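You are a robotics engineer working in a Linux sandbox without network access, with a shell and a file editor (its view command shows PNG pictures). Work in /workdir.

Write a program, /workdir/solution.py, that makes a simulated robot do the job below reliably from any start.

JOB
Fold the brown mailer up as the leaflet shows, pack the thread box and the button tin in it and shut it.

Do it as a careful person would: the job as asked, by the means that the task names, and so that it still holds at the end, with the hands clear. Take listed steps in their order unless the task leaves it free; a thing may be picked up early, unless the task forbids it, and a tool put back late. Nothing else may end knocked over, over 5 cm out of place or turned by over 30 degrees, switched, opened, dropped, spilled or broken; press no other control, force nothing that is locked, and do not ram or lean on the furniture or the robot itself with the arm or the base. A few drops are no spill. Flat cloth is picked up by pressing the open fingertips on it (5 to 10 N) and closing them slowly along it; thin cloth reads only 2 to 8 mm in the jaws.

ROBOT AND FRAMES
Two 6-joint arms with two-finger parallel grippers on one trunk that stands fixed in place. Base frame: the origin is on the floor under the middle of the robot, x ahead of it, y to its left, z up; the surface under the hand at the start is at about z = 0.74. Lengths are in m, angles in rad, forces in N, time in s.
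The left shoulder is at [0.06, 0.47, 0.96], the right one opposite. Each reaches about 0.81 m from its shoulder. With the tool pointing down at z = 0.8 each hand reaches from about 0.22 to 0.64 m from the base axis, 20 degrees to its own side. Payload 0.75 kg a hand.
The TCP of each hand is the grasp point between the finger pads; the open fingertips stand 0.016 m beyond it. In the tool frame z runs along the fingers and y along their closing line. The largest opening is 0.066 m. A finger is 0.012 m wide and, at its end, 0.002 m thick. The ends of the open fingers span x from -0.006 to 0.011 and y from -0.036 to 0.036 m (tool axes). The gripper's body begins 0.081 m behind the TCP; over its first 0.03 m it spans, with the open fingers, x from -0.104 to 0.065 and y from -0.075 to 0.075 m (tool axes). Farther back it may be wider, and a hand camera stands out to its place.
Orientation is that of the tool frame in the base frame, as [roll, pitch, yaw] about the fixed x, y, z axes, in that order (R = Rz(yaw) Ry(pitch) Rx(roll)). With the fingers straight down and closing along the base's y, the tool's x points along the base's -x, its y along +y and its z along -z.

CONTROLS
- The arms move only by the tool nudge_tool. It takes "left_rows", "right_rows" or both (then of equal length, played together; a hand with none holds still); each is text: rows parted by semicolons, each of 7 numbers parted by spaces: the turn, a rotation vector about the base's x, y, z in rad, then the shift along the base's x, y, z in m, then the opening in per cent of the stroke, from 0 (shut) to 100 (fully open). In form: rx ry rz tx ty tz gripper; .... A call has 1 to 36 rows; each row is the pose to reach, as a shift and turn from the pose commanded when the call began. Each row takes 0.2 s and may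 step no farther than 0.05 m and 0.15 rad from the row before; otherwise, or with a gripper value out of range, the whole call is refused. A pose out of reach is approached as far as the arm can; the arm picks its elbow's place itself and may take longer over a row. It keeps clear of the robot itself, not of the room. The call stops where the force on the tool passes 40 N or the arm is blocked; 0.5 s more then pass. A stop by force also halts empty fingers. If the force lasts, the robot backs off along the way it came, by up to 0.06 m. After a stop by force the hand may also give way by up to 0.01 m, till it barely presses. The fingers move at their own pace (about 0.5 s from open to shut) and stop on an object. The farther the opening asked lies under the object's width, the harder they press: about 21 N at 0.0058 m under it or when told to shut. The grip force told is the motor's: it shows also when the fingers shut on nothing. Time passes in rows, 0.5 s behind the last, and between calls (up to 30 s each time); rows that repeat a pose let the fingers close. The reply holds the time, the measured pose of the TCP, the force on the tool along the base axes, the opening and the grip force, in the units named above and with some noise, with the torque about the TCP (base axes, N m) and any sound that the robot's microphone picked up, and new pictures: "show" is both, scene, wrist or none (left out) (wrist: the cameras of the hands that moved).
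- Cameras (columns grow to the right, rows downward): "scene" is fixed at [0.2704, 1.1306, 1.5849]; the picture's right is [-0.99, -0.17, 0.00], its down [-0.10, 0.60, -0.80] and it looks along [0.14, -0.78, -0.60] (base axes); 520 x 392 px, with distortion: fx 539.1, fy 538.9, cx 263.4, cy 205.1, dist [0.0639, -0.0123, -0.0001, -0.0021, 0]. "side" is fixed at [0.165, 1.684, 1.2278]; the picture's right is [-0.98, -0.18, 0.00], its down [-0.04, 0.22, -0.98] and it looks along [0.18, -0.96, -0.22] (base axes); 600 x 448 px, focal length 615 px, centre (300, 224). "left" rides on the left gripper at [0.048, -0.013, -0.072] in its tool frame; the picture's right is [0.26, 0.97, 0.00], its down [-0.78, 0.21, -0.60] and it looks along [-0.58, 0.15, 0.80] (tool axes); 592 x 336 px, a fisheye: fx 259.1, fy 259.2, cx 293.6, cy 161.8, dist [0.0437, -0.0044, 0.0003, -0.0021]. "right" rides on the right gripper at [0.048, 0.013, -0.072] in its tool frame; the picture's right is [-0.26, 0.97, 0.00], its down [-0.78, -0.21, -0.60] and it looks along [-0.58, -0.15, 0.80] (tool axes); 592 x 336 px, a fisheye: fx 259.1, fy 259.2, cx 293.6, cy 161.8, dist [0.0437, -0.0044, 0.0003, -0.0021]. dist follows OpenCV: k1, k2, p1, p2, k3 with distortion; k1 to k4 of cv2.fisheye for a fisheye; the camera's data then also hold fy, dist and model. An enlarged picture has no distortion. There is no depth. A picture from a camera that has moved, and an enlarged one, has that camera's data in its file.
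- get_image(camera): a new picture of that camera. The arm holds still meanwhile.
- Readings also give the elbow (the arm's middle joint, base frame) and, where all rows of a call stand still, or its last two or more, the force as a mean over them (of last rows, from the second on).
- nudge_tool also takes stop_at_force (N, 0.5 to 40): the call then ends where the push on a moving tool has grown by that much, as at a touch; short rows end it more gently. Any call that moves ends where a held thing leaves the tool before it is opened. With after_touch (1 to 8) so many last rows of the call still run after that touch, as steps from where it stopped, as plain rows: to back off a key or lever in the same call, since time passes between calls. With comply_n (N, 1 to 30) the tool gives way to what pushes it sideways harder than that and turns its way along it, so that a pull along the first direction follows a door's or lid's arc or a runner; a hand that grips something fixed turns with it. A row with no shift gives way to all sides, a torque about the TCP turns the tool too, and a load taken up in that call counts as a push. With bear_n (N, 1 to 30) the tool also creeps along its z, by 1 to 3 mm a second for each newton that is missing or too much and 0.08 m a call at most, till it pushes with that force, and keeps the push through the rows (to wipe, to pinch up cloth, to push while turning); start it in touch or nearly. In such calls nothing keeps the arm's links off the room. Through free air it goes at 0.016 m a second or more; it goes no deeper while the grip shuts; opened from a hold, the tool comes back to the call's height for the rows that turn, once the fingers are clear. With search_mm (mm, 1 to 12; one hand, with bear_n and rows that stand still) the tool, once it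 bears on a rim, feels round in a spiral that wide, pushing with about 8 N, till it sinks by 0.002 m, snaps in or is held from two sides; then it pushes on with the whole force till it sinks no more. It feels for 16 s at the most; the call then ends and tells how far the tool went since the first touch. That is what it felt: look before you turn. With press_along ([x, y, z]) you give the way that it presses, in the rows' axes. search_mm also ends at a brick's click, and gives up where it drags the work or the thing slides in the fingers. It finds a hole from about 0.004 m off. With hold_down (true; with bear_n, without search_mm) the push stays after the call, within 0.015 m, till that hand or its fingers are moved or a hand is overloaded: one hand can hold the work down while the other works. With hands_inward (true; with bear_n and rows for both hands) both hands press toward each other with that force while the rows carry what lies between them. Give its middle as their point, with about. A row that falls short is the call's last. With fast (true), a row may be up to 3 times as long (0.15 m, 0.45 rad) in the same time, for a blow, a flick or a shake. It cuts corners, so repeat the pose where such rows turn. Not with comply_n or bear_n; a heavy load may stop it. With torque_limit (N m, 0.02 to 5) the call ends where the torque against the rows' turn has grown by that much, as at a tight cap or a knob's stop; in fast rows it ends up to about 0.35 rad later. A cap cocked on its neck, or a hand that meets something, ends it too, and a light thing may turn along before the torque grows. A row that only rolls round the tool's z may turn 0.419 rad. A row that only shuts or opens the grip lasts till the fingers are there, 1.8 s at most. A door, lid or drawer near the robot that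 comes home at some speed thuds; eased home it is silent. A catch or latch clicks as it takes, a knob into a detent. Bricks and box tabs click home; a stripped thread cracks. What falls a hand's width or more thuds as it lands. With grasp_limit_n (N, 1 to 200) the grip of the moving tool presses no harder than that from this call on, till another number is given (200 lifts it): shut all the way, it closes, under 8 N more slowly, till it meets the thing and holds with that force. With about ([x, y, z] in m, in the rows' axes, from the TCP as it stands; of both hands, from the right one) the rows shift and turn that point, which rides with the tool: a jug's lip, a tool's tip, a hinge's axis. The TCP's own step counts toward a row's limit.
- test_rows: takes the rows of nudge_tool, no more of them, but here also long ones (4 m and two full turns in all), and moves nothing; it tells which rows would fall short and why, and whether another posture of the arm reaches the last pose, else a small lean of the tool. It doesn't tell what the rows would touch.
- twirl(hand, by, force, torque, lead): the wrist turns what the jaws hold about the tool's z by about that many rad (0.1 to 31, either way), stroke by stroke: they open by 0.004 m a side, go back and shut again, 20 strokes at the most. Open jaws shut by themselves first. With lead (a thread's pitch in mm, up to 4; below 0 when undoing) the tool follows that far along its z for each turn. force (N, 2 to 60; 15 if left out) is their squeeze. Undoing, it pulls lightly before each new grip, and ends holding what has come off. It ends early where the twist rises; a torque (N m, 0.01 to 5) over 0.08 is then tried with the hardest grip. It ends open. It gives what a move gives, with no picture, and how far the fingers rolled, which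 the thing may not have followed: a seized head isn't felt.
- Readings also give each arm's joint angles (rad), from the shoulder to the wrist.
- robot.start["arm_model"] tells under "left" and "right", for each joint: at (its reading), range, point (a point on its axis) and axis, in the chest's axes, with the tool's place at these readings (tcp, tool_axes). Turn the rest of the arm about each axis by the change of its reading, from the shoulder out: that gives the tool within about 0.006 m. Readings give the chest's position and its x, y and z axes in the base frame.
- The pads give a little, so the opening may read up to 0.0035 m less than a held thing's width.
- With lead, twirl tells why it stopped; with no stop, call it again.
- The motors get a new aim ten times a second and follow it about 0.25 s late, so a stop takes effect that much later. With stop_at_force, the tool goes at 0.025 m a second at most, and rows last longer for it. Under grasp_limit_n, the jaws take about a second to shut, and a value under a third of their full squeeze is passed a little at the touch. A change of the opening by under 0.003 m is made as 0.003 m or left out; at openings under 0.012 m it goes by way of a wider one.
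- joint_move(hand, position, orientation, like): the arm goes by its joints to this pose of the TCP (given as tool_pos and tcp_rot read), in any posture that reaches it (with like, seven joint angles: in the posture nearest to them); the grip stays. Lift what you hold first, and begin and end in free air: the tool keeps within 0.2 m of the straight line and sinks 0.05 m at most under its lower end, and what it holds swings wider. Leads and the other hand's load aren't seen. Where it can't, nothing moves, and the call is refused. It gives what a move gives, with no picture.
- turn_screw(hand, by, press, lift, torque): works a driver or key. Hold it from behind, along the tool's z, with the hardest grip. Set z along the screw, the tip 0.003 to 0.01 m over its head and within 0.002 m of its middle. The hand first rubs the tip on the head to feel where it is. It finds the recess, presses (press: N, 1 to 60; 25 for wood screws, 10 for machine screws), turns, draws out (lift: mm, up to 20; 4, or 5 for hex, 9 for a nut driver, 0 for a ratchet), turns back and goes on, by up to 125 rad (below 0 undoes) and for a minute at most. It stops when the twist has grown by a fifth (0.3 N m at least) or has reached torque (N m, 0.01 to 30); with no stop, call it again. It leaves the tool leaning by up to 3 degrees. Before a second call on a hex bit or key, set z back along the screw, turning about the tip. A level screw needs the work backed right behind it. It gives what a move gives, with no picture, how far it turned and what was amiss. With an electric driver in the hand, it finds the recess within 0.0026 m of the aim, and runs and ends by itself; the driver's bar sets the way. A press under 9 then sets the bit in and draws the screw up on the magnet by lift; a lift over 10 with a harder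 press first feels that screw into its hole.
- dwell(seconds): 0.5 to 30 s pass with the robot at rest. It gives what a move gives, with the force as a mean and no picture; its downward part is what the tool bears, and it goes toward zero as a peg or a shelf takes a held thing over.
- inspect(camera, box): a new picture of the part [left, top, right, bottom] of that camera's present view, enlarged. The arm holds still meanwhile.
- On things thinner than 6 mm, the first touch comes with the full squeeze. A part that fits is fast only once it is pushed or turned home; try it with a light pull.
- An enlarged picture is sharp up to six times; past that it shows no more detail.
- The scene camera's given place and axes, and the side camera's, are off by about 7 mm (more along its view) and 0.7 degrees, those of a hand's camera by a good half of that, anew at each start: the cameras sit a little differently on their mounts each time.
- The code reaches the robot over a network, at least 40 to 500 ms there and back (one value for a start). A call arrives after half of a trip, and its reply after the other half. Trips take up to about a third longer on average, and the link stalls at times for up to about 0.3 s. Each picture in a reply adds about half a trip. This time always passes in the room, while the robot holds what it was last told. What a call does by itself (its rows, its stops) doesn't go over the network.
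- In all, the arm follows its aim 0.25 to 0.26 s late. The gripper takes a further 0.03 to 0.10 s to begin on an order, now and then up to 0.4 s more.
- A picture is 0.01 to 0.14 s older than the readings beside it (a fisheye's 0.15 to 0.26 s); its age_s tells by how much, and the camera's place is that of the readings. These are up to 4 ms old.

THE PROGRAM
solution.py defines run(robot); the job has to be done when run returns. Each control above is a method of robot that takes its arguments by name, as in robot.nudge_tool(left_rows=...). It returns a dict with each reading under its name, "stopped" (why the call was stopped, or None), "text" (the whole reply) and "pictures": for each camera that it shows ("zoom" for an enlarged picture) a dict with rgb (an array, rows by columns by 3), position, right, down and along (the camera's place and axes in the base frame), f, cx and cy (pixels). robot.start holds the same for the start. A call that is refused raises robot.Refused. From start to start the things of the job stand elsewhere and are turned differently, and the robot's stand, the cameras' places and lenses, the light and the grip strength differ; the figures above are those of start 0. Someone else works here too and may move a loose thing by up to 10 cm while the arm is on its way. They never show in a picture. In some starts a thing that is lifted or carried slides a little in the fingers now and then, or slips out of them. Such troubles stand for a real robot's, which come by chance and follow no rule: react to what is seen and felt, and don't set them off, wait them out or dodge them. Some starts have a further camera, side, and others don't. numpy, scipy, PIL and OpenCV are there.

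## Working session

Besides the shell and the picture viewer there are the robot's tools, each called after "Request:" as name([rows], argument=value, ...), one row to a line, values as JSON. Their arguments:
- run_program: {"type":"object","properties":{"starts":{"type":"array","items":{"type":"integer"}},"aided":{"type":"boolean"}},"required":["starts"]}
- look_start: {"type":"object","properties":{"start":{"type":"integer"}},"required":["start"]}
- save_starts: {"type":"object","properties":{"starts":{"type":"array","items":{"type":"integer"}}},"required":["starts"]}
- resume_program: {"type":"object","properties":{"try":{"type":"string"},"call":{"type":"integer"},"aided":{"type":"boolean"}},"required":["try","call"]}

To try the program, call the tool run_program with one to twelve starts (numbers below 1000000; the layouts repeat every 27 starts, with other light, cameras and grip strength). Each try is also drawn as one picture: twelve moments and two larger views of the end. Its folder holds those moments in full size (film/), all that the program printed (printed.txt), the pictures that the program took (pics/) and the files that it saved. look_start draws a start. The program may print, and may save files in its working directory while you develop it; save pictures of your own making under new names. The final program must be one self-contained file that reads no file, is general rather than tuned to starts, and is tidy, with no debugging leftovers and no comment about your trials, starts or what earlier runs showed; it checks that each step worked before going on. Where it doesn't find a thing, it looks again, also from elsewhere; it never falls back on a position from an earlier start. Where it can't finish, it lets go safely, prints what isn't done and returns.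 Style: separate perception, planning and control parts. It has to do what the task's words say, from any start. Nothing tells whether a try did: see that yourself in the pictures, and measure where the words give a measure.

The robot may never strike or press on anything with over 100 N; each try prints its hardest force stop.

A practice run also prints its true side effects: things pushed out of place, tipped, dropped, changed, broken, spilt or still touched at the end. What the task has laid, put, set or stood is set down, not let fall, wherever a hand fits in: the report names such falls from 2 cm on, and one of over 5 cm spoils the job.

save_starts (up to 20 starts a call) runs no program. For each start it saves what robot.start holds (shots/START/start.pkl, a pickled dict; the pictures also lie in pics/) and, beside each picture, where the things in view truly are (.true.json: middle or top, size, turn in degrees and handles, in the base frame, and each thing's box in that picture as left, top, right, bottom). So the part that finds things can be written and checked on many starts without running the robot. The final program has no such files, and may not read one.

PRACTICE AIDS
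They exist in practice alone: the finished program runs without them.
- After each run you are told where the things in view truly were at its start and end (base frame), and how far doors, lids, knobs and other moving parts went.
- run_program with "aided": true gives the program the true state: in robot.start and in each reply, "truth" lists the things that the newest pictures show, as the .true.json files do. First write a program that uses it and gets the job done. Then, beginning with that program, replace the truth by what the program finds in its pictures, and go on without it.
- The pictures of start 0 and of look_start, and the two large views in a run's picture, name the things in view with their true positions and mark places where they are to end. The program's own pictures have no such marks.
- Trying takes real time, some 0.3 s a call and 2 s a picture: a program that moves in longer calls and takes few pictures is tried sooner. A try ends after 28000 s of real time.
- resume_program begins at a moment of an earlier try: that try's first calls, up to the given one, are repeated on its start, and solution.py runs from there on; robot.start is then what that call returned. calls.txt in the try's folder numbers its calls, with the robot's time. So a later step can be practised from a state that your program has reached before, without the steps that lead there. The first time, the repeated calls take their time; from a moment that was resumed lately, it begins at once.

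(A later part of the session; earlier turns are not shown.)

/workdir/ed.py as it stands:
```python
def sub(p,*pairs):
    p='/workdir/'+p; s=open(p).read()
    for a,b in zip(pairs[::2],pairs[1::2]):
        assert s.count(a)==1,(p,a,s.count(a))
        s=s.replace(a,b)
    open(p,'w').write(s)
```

```bash
cd /workdir && cat dev.py exp.py build.py ed.py
```

```text
# ---- development harness
import pickle, zlib, base64, json, traceback
np.set_printoptions(precision=1, suppress=True, linewidth=200)
class Spy:
    def __init__(s, robot, calls=0): s._r=robot; s.start=robot.start; s.Refused=robot.Refused; s.calls=calls; s.log=[]; s.obs=[]; s.truth={}; s.arms=None; s.t=0; s._t(robot.start)
    def _t(s,r):
        s.t=r.get('t',s.t)
        for t in r.get('truth',[]): s.truth[t['name'].replace('brown mailer ','')]=dict(t,call=s.calls)
    def __getattr__(s,n):
        f=getattr(s._r,n)
        def g(**kw):
            r=f(**kw); s.calls+=1; s._t(r)
            e=dict(call=s.calls,fn=n,kw={k:v for k,v in kw.items() if not k.endswith('rows')},moved=[k[:-5] for k in kw if k.endswith('rows')],r={k:v for k,v in r.items() if k!='pictures'},
                   where=[(x.name,x.lineno) for x in traceback.extract_stack()[-8:-1]])
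            if s.arms:
                e['hands']={k:dict(aim=h.aim.copy(),cmd=h.command.copy(),heading=h.heading.copy(),trim=h.trim.copy(),offsets=h.offsets.copy(),mount=h.mount.copy(),joints=h.joints.copy(),grip=h.grip) for k,h in s.arms.hands.items()}
                e['frame']=s.job.mailer.frame
            s.log.append(e)
            if r.get('heard'): say('  [%d] heard %s'%(s.calls,r['heard']))
            if r.get('stopped'): say('  [%d] %s'%(s.calls,'(left tool)' if 'left the tool' in r['stopped'] else r['stopped'][11:70]))
            return r
        return g
LOG=[]
def say(*a): LOG.append(' '.join(map(str,a)))
def checkpoint(job,name):
    A=job.arms; sp=A.robot; r=A.reply; A.robot=A.reply=None
    class P(pickle.Pickler):
        def reducer_override(s,o):
            if isinstance(o,type) and o.__name__ in CLASSES: return str,('@'+o.__name__,)
            if type(o).__name__ in CLASSES and not isinstance(o,type): return dict,(),None,None,iter([('@',type(o).__name__)]+list(o.__dict__.items()))
            return NotImplemented
    with open(f'ck_{name}.pkl','wb') as f: P(f).dump((sp.calls,job))
    A.robot,A.reply=sp,r
CLASSES=('Job','Arms','Hand','Kinematics','Mailer','Good','Skills')
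def loadobj(o,seen=None):
    seen={} if seen is None else seen
    if isinstance(o,(dict,list)) and id(o) in seen: return seen[id(o)]
    if isinstance(o,dict) and '@' in o:
        x=seen[id(o)]=object.__new__(globals()[o['@']]); x.__dict__.update({k:loadobj(v,seen) for k,v in o.items() if k!='@'}); return x
    if isinstance(o,dict): x=seen[id(o)]={}; x.update({k:loadobj(v,seen) for k,v in o.items()}); return x
    if isinstance(o,list): return [loadobj(v,seen) for v in o]
    return o
def begin(robot):
    if STATE:
        calls,o=pickle.loads(zlib.decompress(base64.b64decode(STATE))); job=loadobj(o); sp=Spy(robot,calls); job.arms.robot=sp
    else:
        sp=Spy(robot); job=Job(sp); job.cams={c:{k:v for k,v in d.items() if k!='rgb'} for c,d in robot.start['pictures'].items() if c in('scene','side')}; job.at=0
    sp.arms=job.arms; sp.job=job; return job
def sh(k): return ''.join(w[0] for w in k.split()).upper() if ' ' in k else k
TN={n:n+' wall' for n in('front','back','left outer','right outer','left inner','right inner')}
TN.update({'left top':'left wall top','right top':'right wall top','left wing':'left lid wing','right wing':'right lid wing','tuck':'tuck flap'})
def fing(job,hand,tag=''):
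    Mi=inverse(job.mailer.frame); w=hand.width/2+.0003
    f=lambda T:' '.join('(%.0f %.0f %.0f)'%tuple(p) for p in apply(Mi@T,[[0,w,0],[0,-w,0]] if w>.002 else [[0,0,0]])*1000)
    say(' ',hand.side[0],tag,f(hand.tip),'miss (%.0f %.0f %.0f)'%tuple(Mi[:3,:3]@(hand.tip-hand.goal)[:3,3]*1000),'w%.1f'%(hand.width*1000),'F(%.0f %.0f %.0f)'%tuple(Mi[:3,:3]@hand.force))
def zoom(job,c,half=.24,at=(0,0,.05)):
    p=Picture(dict(job.cams[c],rgb=np.zeros((4,4,3)))); P=apply(job.mailer.frame,at); px=p.project(P); r=p.focal[0]*half/np.linalg.norm(P-p.frame[:3,3])
    W,H=(520,392) if c=='scene' else (600,448)
    b=[int(max(0,px[0]-r)),int(max(0,px[1]-r*.75)),int(min(W,px[0]+r)),int(min(H,px[1]+r*.75))]
    return job.arms.robot.inspect(camera=c,box=b)['pictures']['zoom']
def fresh(job,c0): return {k:t for k,t in job.arms.robot.truth.items() if t['call']>c0}
def angles_of(T): return {n:T[TN.get(n,n)]['now'] for n in PANELS if TN.get(n,n) in T}
def line(T,only=None):
    m=T.get('brown mailer')
    return ('(%.0f %.0f %.0f y%.0f t%.0f) '%(*np.array(m['centre'])*1000,m['yaw']+90,m['tilt']) if m else '(?) ')+' '.join('%s=%.0f'%(sh(n),a) for n,a in angles_of(T).items() if (only is None and abs(a)>2) or (only and only(n,a)))
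def snap(job,cams=('side','scene'),half=.17,at=(0,0,.05),tag=''):
    c0=job.arms.robot.calls
    for c in cams:
        if c in job.cams: zoom(job,c,half,at)
    say('  S[%d]'%job.arms.robot.calls,tag,line(fresh(job,c0)))
def jpeg(a): return cv2.imencode('.png',np.asarray(a,np.uint8))[1].tobytes()
look0=Arms.look
def look(self,hand):
    name=hand.side
    raw={}; P=Picture.__init__
    def init(s,data,frame=None): raw.update(data); P(s,data,frame)
    Picture.__init__=init
    try: p=look0(self,hand)
    finally: Picture.__init__=P
    p.raw=dict(raw,rgb=jpeg(raw['rgb']),name=name); return p
Arms.look=look
def record(job,pictures,kind,changed,T):
    sp=job.arms.robot
    sp.obs.append(dict(call=sp.calls,kind=kind,changed=changed,step=job.at,frame=job.mailer.frame.copy(),angles=dict(job.mailer.angles),truth=T,holder=job.holder and job.holder.side,
        pics=[(p.raw,p.frame) for p in pictures],hands={k:(h.joints.copy(),h.width,h.offsets) for k,h in job.arms.hands.items()}))
def since(job,n):
    sp=job.arms.robot; return fresh(job,[e['call'] for e in sp.log if e['fn']=='get_image'][-n]-1)
measure0,sees0,recover0,track0,locate0=Job.measure,Job.sees,Job.recover,track,locate
LAST={}
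def track(*a): LAST['t']=track0(*a); return LAST['t']
def locate(p,*a): LAST['p']=p; LAST['l']=locate0(p,*a); return LAST['l']
def measure(job,pictures,changed,enough):
    sp=job.arms.robot; T=since(job,len(pictures)); record(job,pictures,'mailer',changed,T); old=dict(job.mailer.angles)
    ok=measure0(job,pictures,changed,enough); m,q=LAST['t']; t=T.get('brown mailer'); A=angles_of(T); yaw=np.degrees(rotvec(m.frame[:3,:3])[2]); few=len(changed)<9
    say(' O[%d] q%.2f (%.0f %.0f y%.0f)'%(sp.calls,q,*m.frame[:2,3]*1000,yaw),'d(%.0f %.0f %.0f)'%(*(m.frame[:2,3]-t['centre'][:2])*1000,yaw-t['yaw']-90) if t else '','t%.0f'%t['tilt'] if t and t['tilt']>2 else '',
        ' '.join('%s=%.0f/%s'%(sh(n),a,'%.0f'%A[n] if n in A else '?') for n,a in m.angles.items() if (few and n in changed) or abs(a-old[n])>4 or abs(a-A.get(n,a))>5))
    return ok
def sees(job,good,share):
    ok=sees0(job,good,share); T=since(job,1); record(job,[LAST['p']],'good',good.name,T); t=T.get(good.name); f,q=LAST['l']
    say(' G[%d]'%job.arms.robot.calls,good.name,'q%.2f'%q,'' if good.frame is None else 'uv(%.0f %.0f)'%tuple(job.place_in_mailer(good)[:2]),
        '' if t is None else 'z%.0f t%.0f'%(t['centre'][2]*1000,t['tilt']),'' if t is None or f is None else 'd(%.0f %.0f %.0f)'%(*(f[:2,3]-t['centre'][:2])*1000,0 if good.round else (np.degrees(rotvec(f[:3,:3])[2])-t['yaw']+90)%180-90))
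    return ok
def trouble(e): return '%s %s'%(str(e)[:90],' '.join('%s:%d'%(f.name,f.lineno) for f in traceback.extract_tb(e.__traceback__)[1:] if f.name not in('play','move','follow','line')))
def recover(job):
    import sys; say(' RECOVER[%d]'%job.arms.robot.calls,trouble(sys.exc_info()[1]))
    if STRICT: raise RuntimeError('strict')
    recover0(job)
STRICT=False
Job.measure,Job.sees,Job.recover=measure,sees,recover
def go(job,last=99):
    if job.places is None: job.survey(); job.observe()
    for k,s in enumerate(job.steps()):
        if job.at<=k<=last:
            job.at=k; checkpoint(job,'%02d'%k); say('#%d [%d] t%.0f %s'%(k,job.arms.robot.calls,job.arms.robot.t,s[0])); job.carry_out(s); job.at=k+1
def run(robot):
    job=begin(robot); out='DONE'
    try: experiment(job)
    except Exception as e: out='FAILURE %s %s'%(type(e).__name__,trouble(e)); say(out)
    checkpoint(job,'end'); pickle.dump(job.arms.robot.log,open('log.pkl','wb')); pickle.dump(job.arms.robot.obs,open('obs.pkl','wb'))
    open('say.txt','w').write('\n'.join(LOG)+'\n'); print('step',job.at,out[:200])
STRICT=True
def experiment(job): go(job)
import sys,glob,zlib,base64,pickle
# build.py final | build.py exp.py [checkpoint.pkl] [-t (truth in place of perception)]
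true='-t' in sys.argv; a=[x for x in sys.argv if x!='-t']
src=''.join(open(f).read() for f in sorted(glob.glob('src/*.py')))
if a[1]!='final':
    st=''
    if len(a)>2:
        b=open(a[2],'rb').read(); st=base64.b64encode(zlib.compress(b)).decode(); print('resume at call',pickle.loads(b)[0])
    src+='\nTRUE=%r\nSTATE=%r\n'%(true,st)+open('dev.py').read()+open(a[1]).read()
compile(src,'solution.py','exec')
open('solution.py','w').write(src.rstrip()+'\n')
def sub(p,*pairs):
    p='/workdir/'+p; s=open(p).read()
    for a,b in zip(pairs[::2],pairs[1::2]):
        assert s.count(a)==1,(p,a,s.count(a))
        s=s.replace(a,b)
    open(p,'w').write(s)
```

```bash
cd /workdir && cat src/b_models.py src/a_geometry.py
```

```text
# ---------------------------------------------------------------- models

CARD = 3 * MM
OPENING = 0.066
FULL_GRIP = 200  # the grasp limit that is none
TIP = np.array([2.5, 0, 17]) * MM  # middle between the fingertips, in the tool frame


class Panel:
    """A stiff panel of the blank. The mailer's frame has its origin in the middle of the
    floor panel, x toward the lid and y to the left; a positive angle folds a panel up."""

    def __init__(self, parent, pivot, outward, outline, creases):
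        self.parent = parent
        self.pivot = np.append(pivot, 0) * MM
        self.outward = np.append(outward, 0).astype(float)
        self.axis = np.cross(self.outward, UP)
        self.outline = np.c_[outline, np.zeros(len(outline))] * MM
        self.creases = creases  # indices of the outline's sides that are no cut edges


def mailer_panels():
    def both(half):
        return half + [(x, -y) for x, y in half[::-1]]

    def across(half):
        return half + [(-x, y) for x, y in half[::-1]]

    panels = {
        "floor": Panel(None, (0, 0), (0, 0), both([(-51.5, 88.2), (51.5, 88.2)]), {0, 1, 2, 3}),
        "front": Panel("floor", (-51.5, 0), (-1, 0),
                       both([(-101, 3), (-104, 8), (-110.5, 10), (-110.5, 85.5), (-51.5, 85.5)]), {3, 4, 5}),
        "back": Panel("floor", (51.5, 0), (1, 0), both([(51.5, 85.5), (110.4, 85.5)]), {0, 1, 2, 3}),
        "lid": Panel("back", (110.4, 0), (1, 0), both([(110.4, 77.5), (210.2, 77.5)]), {0, 1, 2, 3}),
        "tuck": Panel("lid", (210.2, 0), (1, 0),
                      both([(210.2, 72.7), (241, 72.6), (249.5, 70.9), (256.4, 66), (261.2, 59), (262.9, 51)]), {11}),
    }
    ear = [(55, 84.8), (55, 128.5), (58.5, 132), (93, 132), (107, 108), (108.5, 84.8)]
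    wing = [(113.5, 76.8), (113.8, 83), (119.6, 97.3), (135, 112.8), (155, 126.6), (186, 126.6), (203.7, 76.8)]
    for side, s in SIDES.items():
        def add(name, parent, y, outline, creases):
            panels[f"{side} {name}"] = Panel(parent, (0, s * y), (0, s), [(a, s * b) for a, b in outline], creases)

        add("outer", "floor", 88.2, across([(53, 88.2), (53, 147.2)]), {1, 3})
        add("top", f"{side} outer", 147.2, across([(49, 147.2), (49, 154.2)]), {1, 3})
        add("inner", f"{side} top", 154.2, across([(49, 154.2), (46, 211.3), (10, 211.3), (10, 214.3)]), {2, 3, 4, 7})
        add("front ear", "front", 84.8, [(-a, b) for a, b in ear], {5})
        add("back ear", "back", 84.8, ear, {5})
        add("wing", "lid", 76.8, wing, {6})
    return panels


PANELS = mailer_panels()
CREASES = list(PANELS)[1:]  # each is named for the panel that it turns
FLAPS = [name for name in CREASES if name.endswith(("ear", "wing", "tuck"))]


def panel_frames(angles):
    """Where each panel's part of the flat blank has gone, for crease angles in degrees."""
    frames = {}
    for name, panel in PANELS.items():
        if panel.parent is None:
            frames[name] = np.eye(4)
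        else:
            turn = turn_about(panel.pivot, panel.axis * np.radians(angles.get(name, 0.0)))
            frames[name] = frames[panel.parent] @ turn
    return frames


def rim_samples(panel, spacing=4 * MM):
    """Points along a panel's outline, their outward normals, and whether they lie on a cut edge."""
    ring, points, normals, cut = panel.outline, [], [], []
    sense = np.sign(np.cross(ring, np.roll(ring, -1, 0))[:, 2].sum())
    for i, (a, b) in enumerate(zip(ring, np.roll(ring, -1, 0))):
        count = max(1, int(np.linalg.norm(b - a) / spacing))
        points += [a + (b - a) * (k + 0.5) / count for k in range(count)]
        normals += [sense * np.cross(unit(b - a), UP)] * count
        cut += [i not in panel.creases and count > 1] * count
    return np.array(points), np.array(normals), np.array(cut)


RIM, RIM_NORMALS, RIM_CUT = (np.concatenate(parts) for parts in zip(*map(rim_samples, PANELS.values())))
RIM_PANEL = np.repeat(np.arange(len(PANELS)), [len(rim_samples(panel)[0]) for panel in PANELS.values()])


def inside_outline(outline, points):
    x, y = points[..., 0, None], points[..., 1, None]
    (x0, y0), (x1, y1) = outline[:, :2].T, np.roll(outline, -1, 0)[:, :2].T
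    crosses = ((y0 > y) != (y1 > y)) & (x < x0 + (y - y0) * (x1 - x0) / (y1 - y0 + 1e-15))
    return crosses.sum(-1) % 2 == 1


def panel_distance(name, frame, points):
    """Distance of points from a panel whose part of the flat blank has gone to `frame`."""
    local, ring = apply(inverse(frame), points), PANELS[name].outline[:, :2]
    sides, offsets = np.roll(ring, -1, 0) - ring, local[:, None, :2] - ring
    along = np.clip((offsets * sides).sum(-1) / (sides ** 2).sum(-1), 0, 1)
    aside = np.linalg.norm(offsets - along[..., None] * sides, axis=-1).min(1) * ~inside_outline(ring, local)
    return np.hypot(aside, local[:, 2]) - CARD / 2


def blank_border():
    """Samples of the flat blank's outer border, on its upper face."""
    free = RIM_CUT & ~np.any([inside_outline(p.outline, RIM + 5 * MM * RIM_NORMALS) for p in PANELS.values()], axis=0)
    return RIM[free] + UP * CARD / 2, RIM_NORMALS[free]


def finger_border():
    """Points and tangents of the open fingers' ends, as the hand's own camera sees them."""
    near, far, outer = np.array([[7.5, 33.3, 17.2], [-2.4, 33.3, 17.2], [7.5, 35.5, 17.2]]) * MM
    up_outer, up_far = np.array([0.208, 0.41, -1]), np.array([-0.348, 0.093, -1])
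    rise, part = np.arange(3, 36, 2)[:, None] * MM, np.linspace(0.2, 0.8, 6)[:, None]
    points = np.vstack([outer + rise * up_outer, near + part * (far - near), far + rise * up_far])
    tangents = unit(np.vstack([0 * rise - up_outer, 0 * part + far - near, 0 * rise + up_far]))
    mirror = np.array([1, -1, 1])
    return np.vstack([points, points * mirror]), np.vstack([tangents, -tangents * mirror])


def frustum(low, high):
    """A lattice through a solid between two rectangles, each (height behind the fingertips,
    least x, most x, least y, most y) in mm, in the axes of the tool."""
    def spread(a, b):
        return np.linspace(a, b, int(abs(b - a) / 18) + 2)

    points = []
    for height in spread(low[0], high[0]):
        _, x0, x1, y0, y1 = np.add(low, np.subtract(high, low) * (height - low[0]) / (high[0] - low[0]))
        points += [(x, y, -height) for x in spread(x0, x1) for y in spread(y0, y1)]
    return np.array(points) * MM


FINGER = np.vstack([frustum((0, -5, 5, 0, 2.5), (62, -28, 18, 6, 27)), frustum((70, -26, 16, 6, 27), (80, -23, 14, 6, 27))])
PALM = [frustum((86, -30, 25, -76, 76), (116, -30, 25, -76, 76)), frustum((130, -37, 28, -26, 26), (225, -37, 28, -28, 28)),
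        frustum((113, -112, -64, -22, 22), (158, -102, -32, -22, 22)), frustum((80, 38, 64, -25, 25), (105, 25, 60, -25, 25))]


def hand_parts(tip, width):
    """Points of a hand's convex parts; the two fingers come first."""
    finger = FINGER + [0, width / 2, 0]
    return [apply(tip, part) for part in (finger, finger * [1, -1, 1], *PALM)]


def hand_points(tip, width):
    return np.vstack(hand_parts(tip, width))


def platform_distance(points):
    """Distance of points from the robot's own platform, which overhangs the table."""
    return np.hypot(np.maximum(points[:, 0] - 0.175, 0), np.maximum(points[:, 2] - 0.835, 0)).min()


class Mailer:
    """What is known of the mailer: its place and its creases' angles."""

    def __init__(self, frame, angles=None):
        self.frame, self.angles = frame, dict(angles or dict.fromkeys(CREASES, 0.0))

    def varied(self, change):
        """The mailer shifted along its x and y in mm, then turned and with each crease folded on in degrees."""
        frame = self.frame @ flat_pose(change[0] * MM, change[1] * MM, np.radians(change[2]), 0)
        return Mailer(frame, {name: self.angles[name] + more for name, more in zip(CREASES, change[3:])})

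    def points(self, flat, panels):
        """Where points of the flat blank are now; `panels` numbers the panel of each."""
        frames = (self.frame @ np.array(list(panel_frames(self.angles).values())))[panels]
        return (frames[:, :3, :3] @ flat[..., None])[..., 0] + frames[:, :3, 3]

    def tool(self, point, lean=(0, 0), spin=0, finger=0.0):
        """A tool pose from a point in mm and an attitude in the mailer's frame; the point
        is that of the spot `finger` mm along the closing line from between the fingertips."""
        return self.frame @ pose(attitude(lean, spin), np.asarray(point, float) * MM) @ pose(position=(0, -finger * MM, 0))

    def moved_with(self, name, before, after):
        """A mailer whose frame has moved as a panel does between two sets of angles."""
        return Mailer(self.frame @ panel_frames(after)[name] @ inverse(panel_frames(before)[name]))

    def covers(self, points, eye):
        """Which of the points lie behind a panel, as seen from `eye`."""
        covered = np.zeros(len(points), bool)
        for name, frame in panel_frames(self.angles).items():
            start, ends = (apply(inverse(self.frame @ frame), p) for p in (eye, points))
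            part = start[2] / (start[2] - ends[:, 2] + 1e-12)
            before = (part > 0) & (part < 1 - 4 * MM / np.linalg.norm(ends - start, axis=1))
            covered |= before & inside_outline(PANELS[name].outline, start + part[:, None] * (ends - start))
        return covered

    def distance(self, points):
        frames = panel_frames(self.angles)
        return np.min([panel_distance(name, self.frame @ frames[name], points) for name in PANELS], axis=0)


class Good:
    """A thing to pack. Its frame is in the middle of its underside, with x along its length."""

    def __init__(self, name, size, colour, round_):
        self.name, self.size, self.colour, self.round = name, np.array(size) * MM, colour, round_
        self.frame = None
        turns = np.radians(np.arange(0, 360, 15))
        ring = np.c_[np.cos(turns), np.sin(turns)]
        if not round_:
            ring /= np.abs(ring).max(1, keepdims=True)
        self.rims = np.array([(x / 2, y / 2, z) for x, y in ring for z in (0, 1)]) * self.size

    def fills(self, width):
        return abs(width - self.size[1]) < 5 * MM


class Kinematics:
    """One arm's six joints. Poses are those of the TCP as the motors read it."""

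    JOINTS = [0, 1, 3, 4, 5, 6]

    def __init__(self, start, side):
        model = start["arm_model"][side]
        axes, origin = np.array(start["chest axes"]), np.array(start["chest position"])
        self.home = np.array(model["at"])[self.JOINTS]
        self.limits = np.array(model["range"])[self.JOINTS]
        self.points = np.array(model["point"])[self.JOINTS] @ axes + origin
        self.axes = unit(np.array(model["axis"])[self.JOINTS] @ axes)
        rotation = Rotation.from_matrix((np.array(model["tool_axes"]) @ axes).T).as_matrix()
        self.tool = pose(rotation, np.array(model["tcp"]) @ axes + origin)
        self.upright, self.points, self.axes = self.chain(np.zeros(6))
        self.tool, self.home = self.upright, np.zeros(6)
        self.shoulder, elbow, wrist = self.points[[1, 2, 4]]
        self.upper, self.fore = np.linalg.norm(elbow - self.shoulder), np.linalg.norm(wrist - elbow)
        self.crook = np.arctan2(*(elbow - self.shoulder)[[0, 2]])
        self.wrist = apply(inverse(self.upright), wrist)

    def chain(self, joints):
        frame, points, axes = np.eye(4), [], []
        for point, axis, angle in zip(self.points, self.axes, joints - self.home):
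            points.append(apply(frame, point))
            axes.append(frame[:3, :3] @ axis)
            frame = frame @ turn_about(point, axis * angle)
        return frame @ self.tool, np.array(points), np.array(axes)

    def forward(self, joints):
        return self.chain(joints)[0]

    def jacobian(self, joints):
        tool, points, axes = self.chain(joints)
        return np.vstack([np.cross(axes, tool[:3, 3] - points).T, axes.T])

    def solve(self, tool):
        """Joint angles for a pose, elbow up and wrist bent down; None if it is too far."""
        reach = apply(tool, self.wrist) - self.shoulder
        span = np.linalg.norm(reach)
        if not 0.1 < span < self.upper + self.fore - 2 * MM:
            return None
        azimuth, dip = np.arctan2(reach[1], reach[0]), np.arccos(reach[2] / span)
        upper = dip - np.arccos((self.upper ** 2 + span ** 2 - self.fore ** 2) / (2 * self.upper * span))
        fore = dip + np.arccos((self.fore ** 2 + span ** 2 - self.upper ** 2) / (2 * self.fore * span))
        rest = (rot(UP * azimuth) @ rot([0, fore, 0])).T @ tool[:3, :3] @ self.upright[:3, :3].T
        roll, bend = np.arctan2(rest[1, 2], rest[0, 2]), np.arccos(np.clip(rest[2, 2], -1, 1))
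        spin = np.arctan2(rest[2, 1], -rest[2, 0])
        sense = np.sign(self.axes[:, 2])
        return np.array([sense[0] * azimuth, upper - self.crook, fore - upper + self.crook,
                         sense[3] * roll, bend, sense[5] * spin])

    def margin(self, joints):
        """How far a posture is from the joints' ends and from a straight wrist or elbow."""
        if joints is None:
            return -1.0
        ends = min((joints - self.limits[:, 0]).min(), (self.limits[:, 1] - joints).min())
        return min(ends, joints[4] - 0.08, joints[2] - self.crook - 0.15)


"""Fold a roll-end mailer, pack the thread box and the button tin in it and shut it."""
from collections import namedtuple
from functools import partial

import cv2
import numpy as np
from scipy.ndimage import map_coordinates
from scipy.optimize import least_squares
from scipy.spatial import cKDTree
from scipy.spatial.transform import Rotation

# ---------------------------------------------------------------- geometry

MM = 0.001
TABLE_Z = 0.74
SIDES = {"left": 1, "right": -1}
UP = np.array([0.0, 0.0, 1.0])


class Failure(Exception):
    """A step of the job could not be done."""


class Stopped(Failure):
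    """A move ended before its last row."""


def unit(v):
    v = np.asarray(v, float)
    return v / np.linalg.norm(v, axis=-1, keepdims=True)


def rot(vector):
    """Rotation matrix of a rotation vector."""
    x, y, z = vector
    angle = np.sqrt(x * x + y * y + z * z)
    if angle < 1e-12:
        return np.eye(3)
    k = np.array([[0, -z, y], [z, 0, -x], [-y, x, 0]]) / angle
    return np.eye(3) + np.sin(angle) * k + (1 - np.cos(angle)) * (k @ k)


def rotvec(matrix):
    return Rotation.from_matrix(matrix).as_rotvec()


def pose(rotation=np.eye(3), position=(0, 0, 0)):
    out = np.eye(4)
    out[:3, :3], out[:3, 3] = rotation, position
    return out


def twist(x):
    """Pose from a rotation vector followed by a shift."""
    return pose(rot(x[:3]), x[3:6])


def inverse(frame):
    return pose(frame[:3, :3].T, -frame[:3, :3].T @ frame[:3, 3])


def apply(frame, points):
    return np.asarray(points) @ frame[:3, :3].T + frame[:3, 3]


def turn_about(point, vector):
    rotation = rot(vector)
    return pose(rotation, point - rotation @ point)


def shifted(frame, shift):
    return pose(frame[:3, :3], frame[:3, 3] + shift)


def between(a, b, part):
    turn = rotvec(b[:3, :3] @ a[:3, :3].T)
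    return pose(rot(turn * part) @ a[:3, :3], a[:3, 3] + (b[:3, 3] - a[:3, 3]) * part)


def flat_pose(x, y, yaw, z):
    return pose(rot(UP * yaw), (x, y, z))


def wrap(angle):
    return (angle + np.pi) % (2 * np.pi) - np.pi


DOWN = np.diag([-1.0, 1.0, -1.0])


def attitude(lean=(0, 0), spin=0):
    """Tool rotation, in degrees: fingers down with the camera toward -x, spun about the
    vertical, then leaned so that the wrist goes toward the vector `lean`."""
    return rot(np.cross(UP, np.radians([*lean, 0]))) @ rot(UP * np.radians(spin)) @ DOWN
```

```bash
cd /workdir && cat src/c_perception.py
```

```text
# ---------------------------------------------------------------- perception

class Picture:
    """A camera picture with its lens; `frame` is the best known pose of the camera."""

    def __init__(self, data, frame=None):
        self.rgb = cv2.GaussianBlur(np.asarray(data["rgb"], np.float32), (0, 0), 0.6)
        self.told = pose(np.array([data["right"], data["down"], data["along"]], float).T, data["position"])
        self.told[:3, :3] = Rotation.from_matrix(self.told[:3, :3]).as_matrix()
        self.frame = self.told if frame is None else frame
        self.focal = np.array([data["f"], data.get("fy", data["f"])])
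        self.centre = np.array([data["cx"], data["cy"]])
        self.model, self.dist = data.get("model"), data.get("dist")
        self.bright = self.rgb.max(2)
        self.shade = np.log(self.rgb.mean(2) + 20)
        self.warmth = self.rgb[..., 0] - self.rgb[..., 2]
        overexposed = np.clip((self.rgb[..., :2].min(2) - 232) / 18, 0, 1)  # where card looks pale yellow
        self.tint = np.log((self.rgb[..., 0] + 5) / (self.rgb[..., 2] + 5)) * (1 + 1.5 * overexposed)
        self.tint -= np.percentile(self.tint[self.bright > 70], 15)  # 0 on the bluish table, 0.2 on white, 0.55 on card
        self.card = np.clip((self.tint - 0.33) / 0.1, -1, 1)
        self.hidden = np.zeros(self.card.shape, np.uint8)

    def hide(self, parts):
        """Disregard the dark pixels on and around these convex parts of the robot."""
        near = np.zeros_like(self.hidden)
        for part in parts:
            pixels = self.project(part[(part - self.frame[:3, 3]) @ self.frame[:3, 2] > 0])
            if len(pixels):
                cv2.fillConvexPoly(near, cv2.convexHull(pixels.astype(np.int32)), 1)
        around = cv2.dilate(near, np.ones((25, 25))) & (self.card < 0.9)
        self.hidden |= cv2.dilate((near | around) & (self.bright < 105), np.ones((7, 7)))
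        self.card *= 1 - self.hidden

    def lens(self, points):
        """Pixels of points given in the camera's axes."""
        d = self.dist
        if self.model == "fisheye":
            radius = np.maximum(np.linalg.norm(points[..., :2], axis=-1), 1e-9)
            angle = np.minimum(np.arctan2(radius, points[..., 2]), 1.5)
            a2 = angle ** 2
            xy = points[..., :2] * (angle * (1 + a2 * (d[0] + a2 * (d[1] + a2 * (d[2] + a2 * d[3])))) / radius)[..., None]
        else:
            xy = np.clip(points[..., :2] / np.maximum(points[..., 2:], 1e-3), -1.5, 1.5)
            if d is not None:
                x, y, r2 = xy[..., 0], xy[..., 1], (xy ** 2).sum(-1)
                k = 1 + r2 * (d[0] + r2 * (d[1] + r2 * d[4]))
                xy = np.stack([x * k + 2 * d[2] * x * y + d[3] * (r2 + 2 * x * x),
                               y * k + d[2] * (r2 + 2 * y * y) + 2 * d[3] * x * y], -1)
        return xy * self.focal + self.centre

    def project(self, points):
        return self.lens(apply(inverse(self.frame), points))

    def shows(self, pixels, border=3):
        height, width = self.bright.shape
        within = (pixels > border).all(-1) & (pixels < np.array([width, height]) - 1 - border).all(-1)
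        if self.model == "fisheye":
            within &= np.linalg.norm(pixels - self.centre, axis=-1) < 0.485 * width
        return within


def sample(image, pixels):
    return map_coordinates(image, [pixels[..., 1], pixels[..., 0]], order=1, mode="nearest")


def image_normals(picture, view, points, tangents):
    """Pixels of points on an edge, seen through `view`, and the edge's normals there."""
    pixels = picture.lens(apply(view, points))
    along = unit(picture.lens(apply(view, points + 0.5 * MM * tangents)) - pixels)
    return pixels, np.stack([-along[:, 1], along[:, 0]], 1)


def peak_of(scores, steps):
    """Place and height of each row's highest score."""
    rows, k = np.arange(len(scores)), scores.argmax(1).clip(1, scores.shape[1] - 2)
    before, top, after = scores[rows, k - 1], scores[rows, k], scores[rows, k + 1]
    part = np.clip(0.5 * (before - after) / np.minimum(before - 2 * top + after, -1e-6), -1, 1)
    return steps[k] + part * (steps[1] - steps[0]), top * (before > 0) * (after > 0)


MOUNT_SPREAD = np.array([0.005] * 3 + [0.004] * 3)


def find_mount(picture, mount):
    """The hand camera's place on the tool, from the open fingers in its picture.
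    Returns the place and a square root of its information, or None."""
    points, tangents = finger_border()
    view = inverse(mount)
    pixels, normals = image_normals(picture, view, points, tangents)
    dark = np.minimum(picture.bright, 140)
    shifts = np.stack(np.meshgrid(*[np.arange(-36.0, 37)] * 2), -1).reshape(-1, 1, 2)
    target = pixels.copy()
    for finger in np.split(np.arange(len(points)), 2):
        at, out = pixels[finger] + shifts, 3 * normals[finger]
        target[finger] += shifts[(sample(dark, at + out) - sample(dark, at - out)).sum(1).argmax()]

    def seen(x):
        return picture.lens(apply(inverse(mount @ twist(x)), points))

    fit = least_squares(lambda x: np.r_[(seen(x) - target).ravel() / 4, x / MOUNT_SPREAD],
                        np.zeros(6), x_scale=MOUNT_SPREAD)
    for reach in (6, 3, 2):
        pixels, normals = image_normals(picture, inverse(mount @ twist(fit.x)), points, tangents)
        steps = np.arange(-reach, reach + 0.1, 0.25)
        line = pixels[:, None] + steps[:, None] * normals[:, None]
        offset, height = peak_of(sample(picture.bright, line + normals[:, None])
                                 - sample(picture.bright, line - normals[:, None]), steps)
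        good, target = height > 25, pixels + offset[:, None] * normals
        fit = least_squares(lambda x: np.r_[((seen(x) - target) * normals).sum(1)[good] / 1.2, x / MOUNT_SPREAD],
                            fit.x, x_scale=MOUNT_SPREAD, loss="soft_l1")
    if good.sum() < 55 or np.median(np.abs(fit.fun[:-6])) > 0.6:
        return None
    return mount @ twist(fit.x), np.linalg.cholesky(fit.jac.T @ fit.jac).T


BORDER, BORDER_NORMALS = blank_border()


def card_evidence(picture, points):
    pixels = picture.project(points)
    return sample(picture.card, pixels) * (sample(picture.bright, pixels) > 70) * picture.shows(pixels)


def search_blank(pictures, centre, reach, yaws):
    """Best place of the flat blank on the table near `centre`."""
    cell, half = 3 * MM, 0.29
    steps = np.arange(-reach - half, reach + half, cell)
    grid = np.stack([*np.meshgrid(centre[0] + steps, centre[1] + steps, indexing="ij"),
                     np.full((len(steps),) * 2, TABLE_Z + CARD)], -1)
    evidence = np.mean([card_evidence(p, grid) for p in pictures], axis=0).astype(np.float32)
    size, best = int(2 * half / cell), (-1.0, None)
    for yaw in yaws:
        pattern = np.zeros((size, size), np.float32)
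        for depth in (-14, -7, 7, 14):
            spots = (BORDER - depth * MM * BORDER_NORMALS) @ rot(UP * yaw).T
            np.add.at(pattern, tuple(np.round((spots[:, :2] + half) / cell).astype(int).T), np.sign(depth))
        scores = cv2.matchTemplate(evidence, pattern, cv2.TM_CCORR) / (4 * len(BORDER))
        i, j = np.unravel_index(scores.argmax(), scores.shape)
        if scores[i, j] > best[0]:
            best = scores[i, j], flat_pose(*grid[i, j, :2] + half, yaw, TABLE_Z + CARD / 2)
    return best[1]


def fit_blank(picture, mailer):
    """The camera's pose in the mailer's frame, from the flat blank's border.
    Returns the pose and its covariance (as a twist in the camera's axes), or None."""
    camera = inverse(mailer) @ picture.frame
    tangents = np.cross(BORDER_NORMALS, UP)
    for reach in (14, 9, 5, 3, 2):
        pixels, normals = image_normals(picture, inverse(camera), BORDER, tangents)
        outward = picture.lens(apply(inverse(camera), BORDER + MM * BORDER_NORMALS)) - pixels
        normals *= np.sign((outward * normals).sum(1))[:, None]
        offset, good = find_edges(picture, pixels, normals, reach)
        good &= picture.shows(pixels)
        if good.sum() < 50:
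            return None
        target = pixels + offset[:, None] * normals

        def misses(x):
            seen = picture.lens(apply(inverse(camera @ twist(x)), BORDER[good]))
            return ((seen - target[good]) * normals[good]).sum(1)

        fit = least_squares(misses, np.zeros(6), loss="cauchy", f_scale=max(0.5, reach / 6), x_scale=[0.1] * 3 + [0.02] * 3)
        camera = camera @ twist(fit.x)
    if np.median(np.abs(fit.fun)) > 0.6:
        return None
    return camera, np.linalg.inv(fit.jac.T @ fit.jac + 1e-3 * np.eye(6))


def calibrate(views, blank):
    """Fit the arms' joint offsets, the cameras' mounts and the place of the blank to each hand's views,
    which are tuples of joint angles, the camera's pose and its covariance. Returns the place."""
    slack = np.diag(np.square([0.003] * 3 + [0.0008] * 3))
    weights = {hand: [np.linalg.cholesky(np.linalg.inv(view[2] + slack)).T for view in views[hand]] for hand in views}

    def place(x):
        return blank @ flat_pose(*x[24:])

    def misses(x):
        out = [x[24:] / [0.2, 0.2, 0.2, 0.003]]
        for hand, arm in zip(views, x[:24].reshape(2, 12)):
            out += [arm[:6] / [0.012, 0.012, 0.012, 0.04, 0.04, 0.04], hand.mount_weight @ arm[6:]]
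            for (joints, camera, _), weight in zip(views[hand], weights[hand]):
                miss = inverse(place(x) @ camera) @ hand.kinematics.forward(joints + arm[:6]) @ hand.seen_mount @ twist(arm[6:])
                out.append(weight @ np.r_[rotvec(miss[:3, :3]), miss[:3, 3]])
        return np.concatenate(out)

    fit = least_squares(misses, np.zeros(28), loss="soft_l1", f_scale=2.0, x_scale=0.01)
    for hand, arm in zip(views, fit.x[:24].reshape(2, 12)):
        hand.offsets, hand.mount = arm[:6], hand.seen_mount @ twist(arm[6:])
    return place(fit.x)


def blank_has_moved(before, after, mailer):
    """Whether two pictures of one fixed camera show the blank's border in different places."""
    points = apply(mailer.frame, np.vstack([BORDER + depth * MM * BORDER_NORMALS for depth in range(-30, 31, 3)]))
    return np.mean(card_evidence(before, points) * card_evidence(after, points) < -0.5) > 0.015


GOOD_FIT, LEAST_FIT = 0.72, 0.55  # the share of a silhouette that the pictures should and must bear out
FACES = RIM + np.array([-0.5, 0.5])[:, None, None] * CARD * UP  # the panels' rims on both faces of the card


def silhouette(picture, mailer):
    """The pixels of the panels' rims on both faces, and the mask of what the mailer covers."""
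    pixels = picture.project(mailer.points(FACES, RIM_PANEL))
    mask = np.zeros(picture.card.shape, np.uint8)
    for face in np.round(16 * pixels).astype(np.int32):
        for ring in np.split(face, np.flatnonzero(np.diff(RIM_PANEL)) + 1):
            cv2.fillPoly(mask, [ring], 1, shift=4)
    return pixels, mask


def overlap(pictures, mailer):
    """How many more pixels of card than of table the mailer would cover."""
    return sum(cv2.mean(picture.card, mask)[0] * cv2.countNonZero(mask)
               for picture in pictures for mask in silhouette(picture, mailer)[1:])


def match_overlap(pictures, mailer, changed, reach):
    """A coarse fit of the mailer's place, within `reach` mm, and of the changed creases."""
    axes = np.eye(3 + len(CREASES))
    creases = axes[[3 + CREASES.index(name) for name in changed]]

    def best(changes):
        return max(changes, key=lambda change: overlap(pictures, mailer.varied(change)) - 2 * np.abs(change).sum())

    shifts = np.arange(-(reach // 35), reach // 35 + 1) * 35
    change = best([x * axes[0] + y * axes[1] for x in shifts for y in shifts])
    for step in (16, 8, 4, 2):
        for name, axis in zip(changed, creases) if step > 4 else ():
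            others = change * (1 - axis)
            change = best([others] + [others + (angle - mailer.angles[name]) * axis for angle in range(0, 111, 10)])
        for _ in range(2):
            for axis in (axes[0], axes[1], axes[2] / 2, *creases):
                change = best([change, change - step * axis, change + step * axis])
    return mailer.varied(change)


def outer_edges(picture, mailer):
    """Where the mailer's silhouette is expected: points of the flat blank, their panels, pixels and outward normals."""
    pixels, mask = silhouette(picture, mailer)
    along = picture.project(mailer.points(FACES + 0.5 * MM * np.cross(RIM_NORMALS, UP), RIM_PANEL)) - pixels
    normals = unit(along[0, :, ::-1] * [-1, 1] + 1e-9)
    normals *= np.where(sample(mask, pixels.mean(0) + 4 * normals) < sample(mask, pixels.mean(0) - 4 * normals), 1, -1)[:, None]
    outer = (pixels * normals).sum(-1).argmax(0), np.arange(len(RIM))
    pixels = pixels[outer]
    free = picture.shows(pixels, 6) & (sample(picture.hidden, pixels) == 0) & (np.linalg.norm(along[0], axis=1) > 0.15)
    free &= np.all([sample(mask, pixels + gap * normals) == 0 for gap in (2, 4)], axis=0) & (sample(mask, pixels - 2 * normals) > 0)
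    return FACES[outer][free], RIM_PANEL[free], pixels[free], normals[free]


def find_edges(picture, pixels, normals, reach):
    """How far along each normal card gives way to what lies behind it, and whether it does."""
    steps = np.arange(-reach, reach + 0.1, 0.5)
    line, n = pixels[:, None] + steps[:, None] * normals[:, None], normals[:, None]
    inside, outside = sample(picture.tint, line - 2.5 * n), sample(picture.tint, line + 2.5 * n)
    plausible = (inside > 0.33) & (outside < np.minimum(inside - 0.15, 0.35)) & (sample(picture.hidden, line) == 0)
    offset, height = peak_of((sample(picture.warmth, line - n) - sample(picture.warmth, line + n)) * plausible, steps)
    return offset, height > 7


def match_edges(pictures, mailer, changed):
    """A fine fit of the mailer to the card's edges in the pictures; each camera may be a little off its pose.
    Returns the mailer and the share of its silhouette that the pictures bear out."""
    creases = [20 if name in changed else 3 if abs(mailer.angles[name]) > 2 else 0.5 for name in CREASES]
    spread = np.r_[30, 30, 10, creases, np.tile([0.002] * 3 + [0.0006] * 3, len(pictures))]
    size, cameras = 3 + len(CREASES), [picture.frame for picture in pictures]

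    def posed(x):
        for picture, camera, slack in zip(pictures, cameras, (x * spread)[size:].reshape(-1, 6)):
            picture.frame = camera @ twist(slack)
        return mailer.varied((x * spread)[:size])

    def misses(x):
        now = posed(x)
        return np.concatenate([((picture.project(now.points(flat, panels)) - target) * normals).sum(1) / 1.2
                               for picture, (flat, panels, target, normals) in zip(pictures, matches)])

    x = np.zeros(len(spread))
    for reach in (10, 7, 4, 3, 2):
        now, matches, shown = posed(x), [], 0
        for picture in pictures:
            flat, panels, pixels, normals = outer_edges(picture, now)
            offset, found = find_edges(picture, pixels, normals, reach)
            matches.append((flat[found], panels[found], (pixels + offset[:, None] * normals)[found], normals[found]))
            shown += len(found)
        miss = misses(x)
        slopes = np.array([misses(x + 0.001 * axis) - miss for axis in np.eye(len(x))]).T / 0.001
        step = np.zeros(len(x))
        for _ in range(6):
            weighted = slopes.T / (1 + ((miss + slopes @ step) / max(0.7, reach / 4)) ** 2)
            step = -np.linalg.solve(weighted @ slopes + np.eye(len(x)), weighted @ miss + x)
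        x += step
    borne_out = (np.abs(misses(x)) < 1.2).sum() / max(shown, 60)
    return posed(x * (np.arange(len(x)) < size)), borne_out


def flap_support(pictures, mailer, name, angle):
    """With a flap at that angle, how many more points of its rim are borne out by an edge in the pictures than not."""
    mailer = Mailer(mailer.frame, {**mailer.angles, name: angle})
    rim = RIM_CUT & (RIM_PANEL == list(PANELS).index(name))
    points, ahead = (mailer.points(RIM[rim] + step * np.cross(RIM_NORMALS[rim], UP), RIM_PANEL[rim]) for step in (0, MM))
    support = 0.0
    for picture in pictures:
        pixels, normals = image_normals(picture, inverse(picture.frame), points, (ahead - points) / MM)
        seen = picture.shows(pixels, 5) & (sample(picture.hidden, pixels) == 0) & ~mailer.covers(points, picture.frame[:3, 3])
        line = pixels[seen, None] + np.arange(-3, 4)[:, None] * normals[seen, None]
        contrast = np.ptp(sample(picture.shade, line), axis=1) * (sample(picture.card, line).max(1) > 0)
        support += np.clip((contrast - 0.11) / 0.05, -1, 1).sum()
    return support


def check_flap(pictures, mailer, name):
    """A flap's angle from its own edges, which also show inside the silhouette, and how sure that is."""
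    support = partial(flap_support, pictures, mailer, name)
    angle = max(range(-30, 121, 3), key=support)
    if support(angle) < support(mailer.angles[name]) + 8:
        angle = mailer.angles[name]
    return angle, LEAST_FIT + max(support(angle), 1) / 70


def track(pictures, mailer, changed):
    """The mailer as the pictures show it, sought ever farther from what is expected, and how well they bear it out."""
    best = match_edges(pictures, mailer, changed)
    for reach, creases in ((0, changed), (140, changed), (0, CREASES)):
        best = max(best, match_edges(pictures, match_overlap(pictures, mailer, creases, reach), creases), key=lambda fit: fit[1])
        if best[1] > GOOD_FIT:
            break
    mailer, fit = best
    for name in set(changed) & set(FLAPS):
        mailer.angles[name], sure = check_flap(pictures, mailer, name)
        fit = min(fit, sure)
    return mailer, fit


TABLE_SPOTS = np.array([(x, y, TABLE_Z + 0.003) for x in np.arange(0.12, 0.68, 0.01) for y in np.arange(-0.55, 0.45, 0.01)])


def colour_patches(picture, colour):
    """For each red or blue patch, pixels along its convex border where the robot does not hide it."""
    red, green, blue = np.log(picture.rgb + 10).transpose(2, 0, 1)
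    strength = {"red": (red - green - 0.8 * abs(green - blue)) / 4, "blue": blue - green - 0.5 * abs(green - red)}[colour]
    strength = cv2.GaussianBlur(strength - np.median(strength[picture.card < 0]), (0, 0), 0.8) * (picture.hidden == 0)
    for least in (0.06, 0.12):  # glare makes a lid pale
        mask = cv2.morphologyEx((strength > least).astype(np.uint8), cv2.MORPH_CLOSE, np.ones((3, 3)))
        for contour in cv2.findContours(mask, cv2.RETR_EXTERNAL, cv2.CHAIN_APPROX_SIMPLE)[0]:
            hull = cv2.convexHull(contour)[:, 0]
            if cv2.contourArea(hull) > 150:
                drawn = cv2.polylines(np.zeros_like(mask), [hull], True, 1)
                border = np.argwhere(drawn > cv2.dilate(picture.hidden, np.ones((3, 3))))[::3, ::-1].astype(float)
                yield hull.mean(0), border[picture.shows(border)]


def locate(picture, good, table_edge):
    """Where a good lies flat on the table, and the share of its outline that is seen there."""
    def outline(place):
        return cv2.convexHull(picture.project(apply(flat_pose(*place, TABLE_SPOTS[0, 2]), good.rims)).astype(np.float32))

    def misses(place, border):
        hull = outline(place)
        return np.array([cv2.pointPolygonTest(hull, tuple(pixel), True) for pixel in border])

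    best, pixels = (None, 0.0), picture.project(TABLE_SPOTS)
    for middle, border in colour_patches(picture, good.colour):
        gaps = np.linalg.norm(pixels - middle, axis=1)
        x, y, _ = TABLE_SPOTS[gaps.argmin()]
        if gaps.min() > 15 or len(border) < 10 or x < table_edge:
            continue
        for yaw in np.radians([1] if good.round else [1, 46, 91, 136]):
            place = (x, y, yaw)
            for scale in (5, 1):
                place = least_squares(misses, place, args=(border,), loss="cauchy", f_scale=scale, diff_step=1e-3,
                                      x_scale=(0.01, 0.01, 0.3), max_nfev=25).x
            share = 3.3 * (np.abs(misses(place, border)) < 2.5).sum() / cv2.arcLength(outline(place), True)
            best = max(best, (flat_pose(*place, TABLE_SPOTS[0, 2]), share), key=lambda fit: fit[1])
    return best
```

```bash
cd /workdir && python3 -c "
from ed import sub
sub('src/f_skills.py','u - 51.5)) > 143:','u - 51.5)) > 147:')
" && time python3 dry.py 8 2>&1 | tail -8 && python3 build.py exp.py && wc solution.py
```

```text
  6 fold_ear 1381  right margin 0.08 gap 99 
  7 fold_ear 1381  right margin 0.06 gap 99 
  7 fold_ear 1383  right margin 0.08 gap 99 
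8 done 655 s
 1965 11011 96459 solution.py
real	0m27.596s
user	0m27.552s
sys	0m0.095s
```

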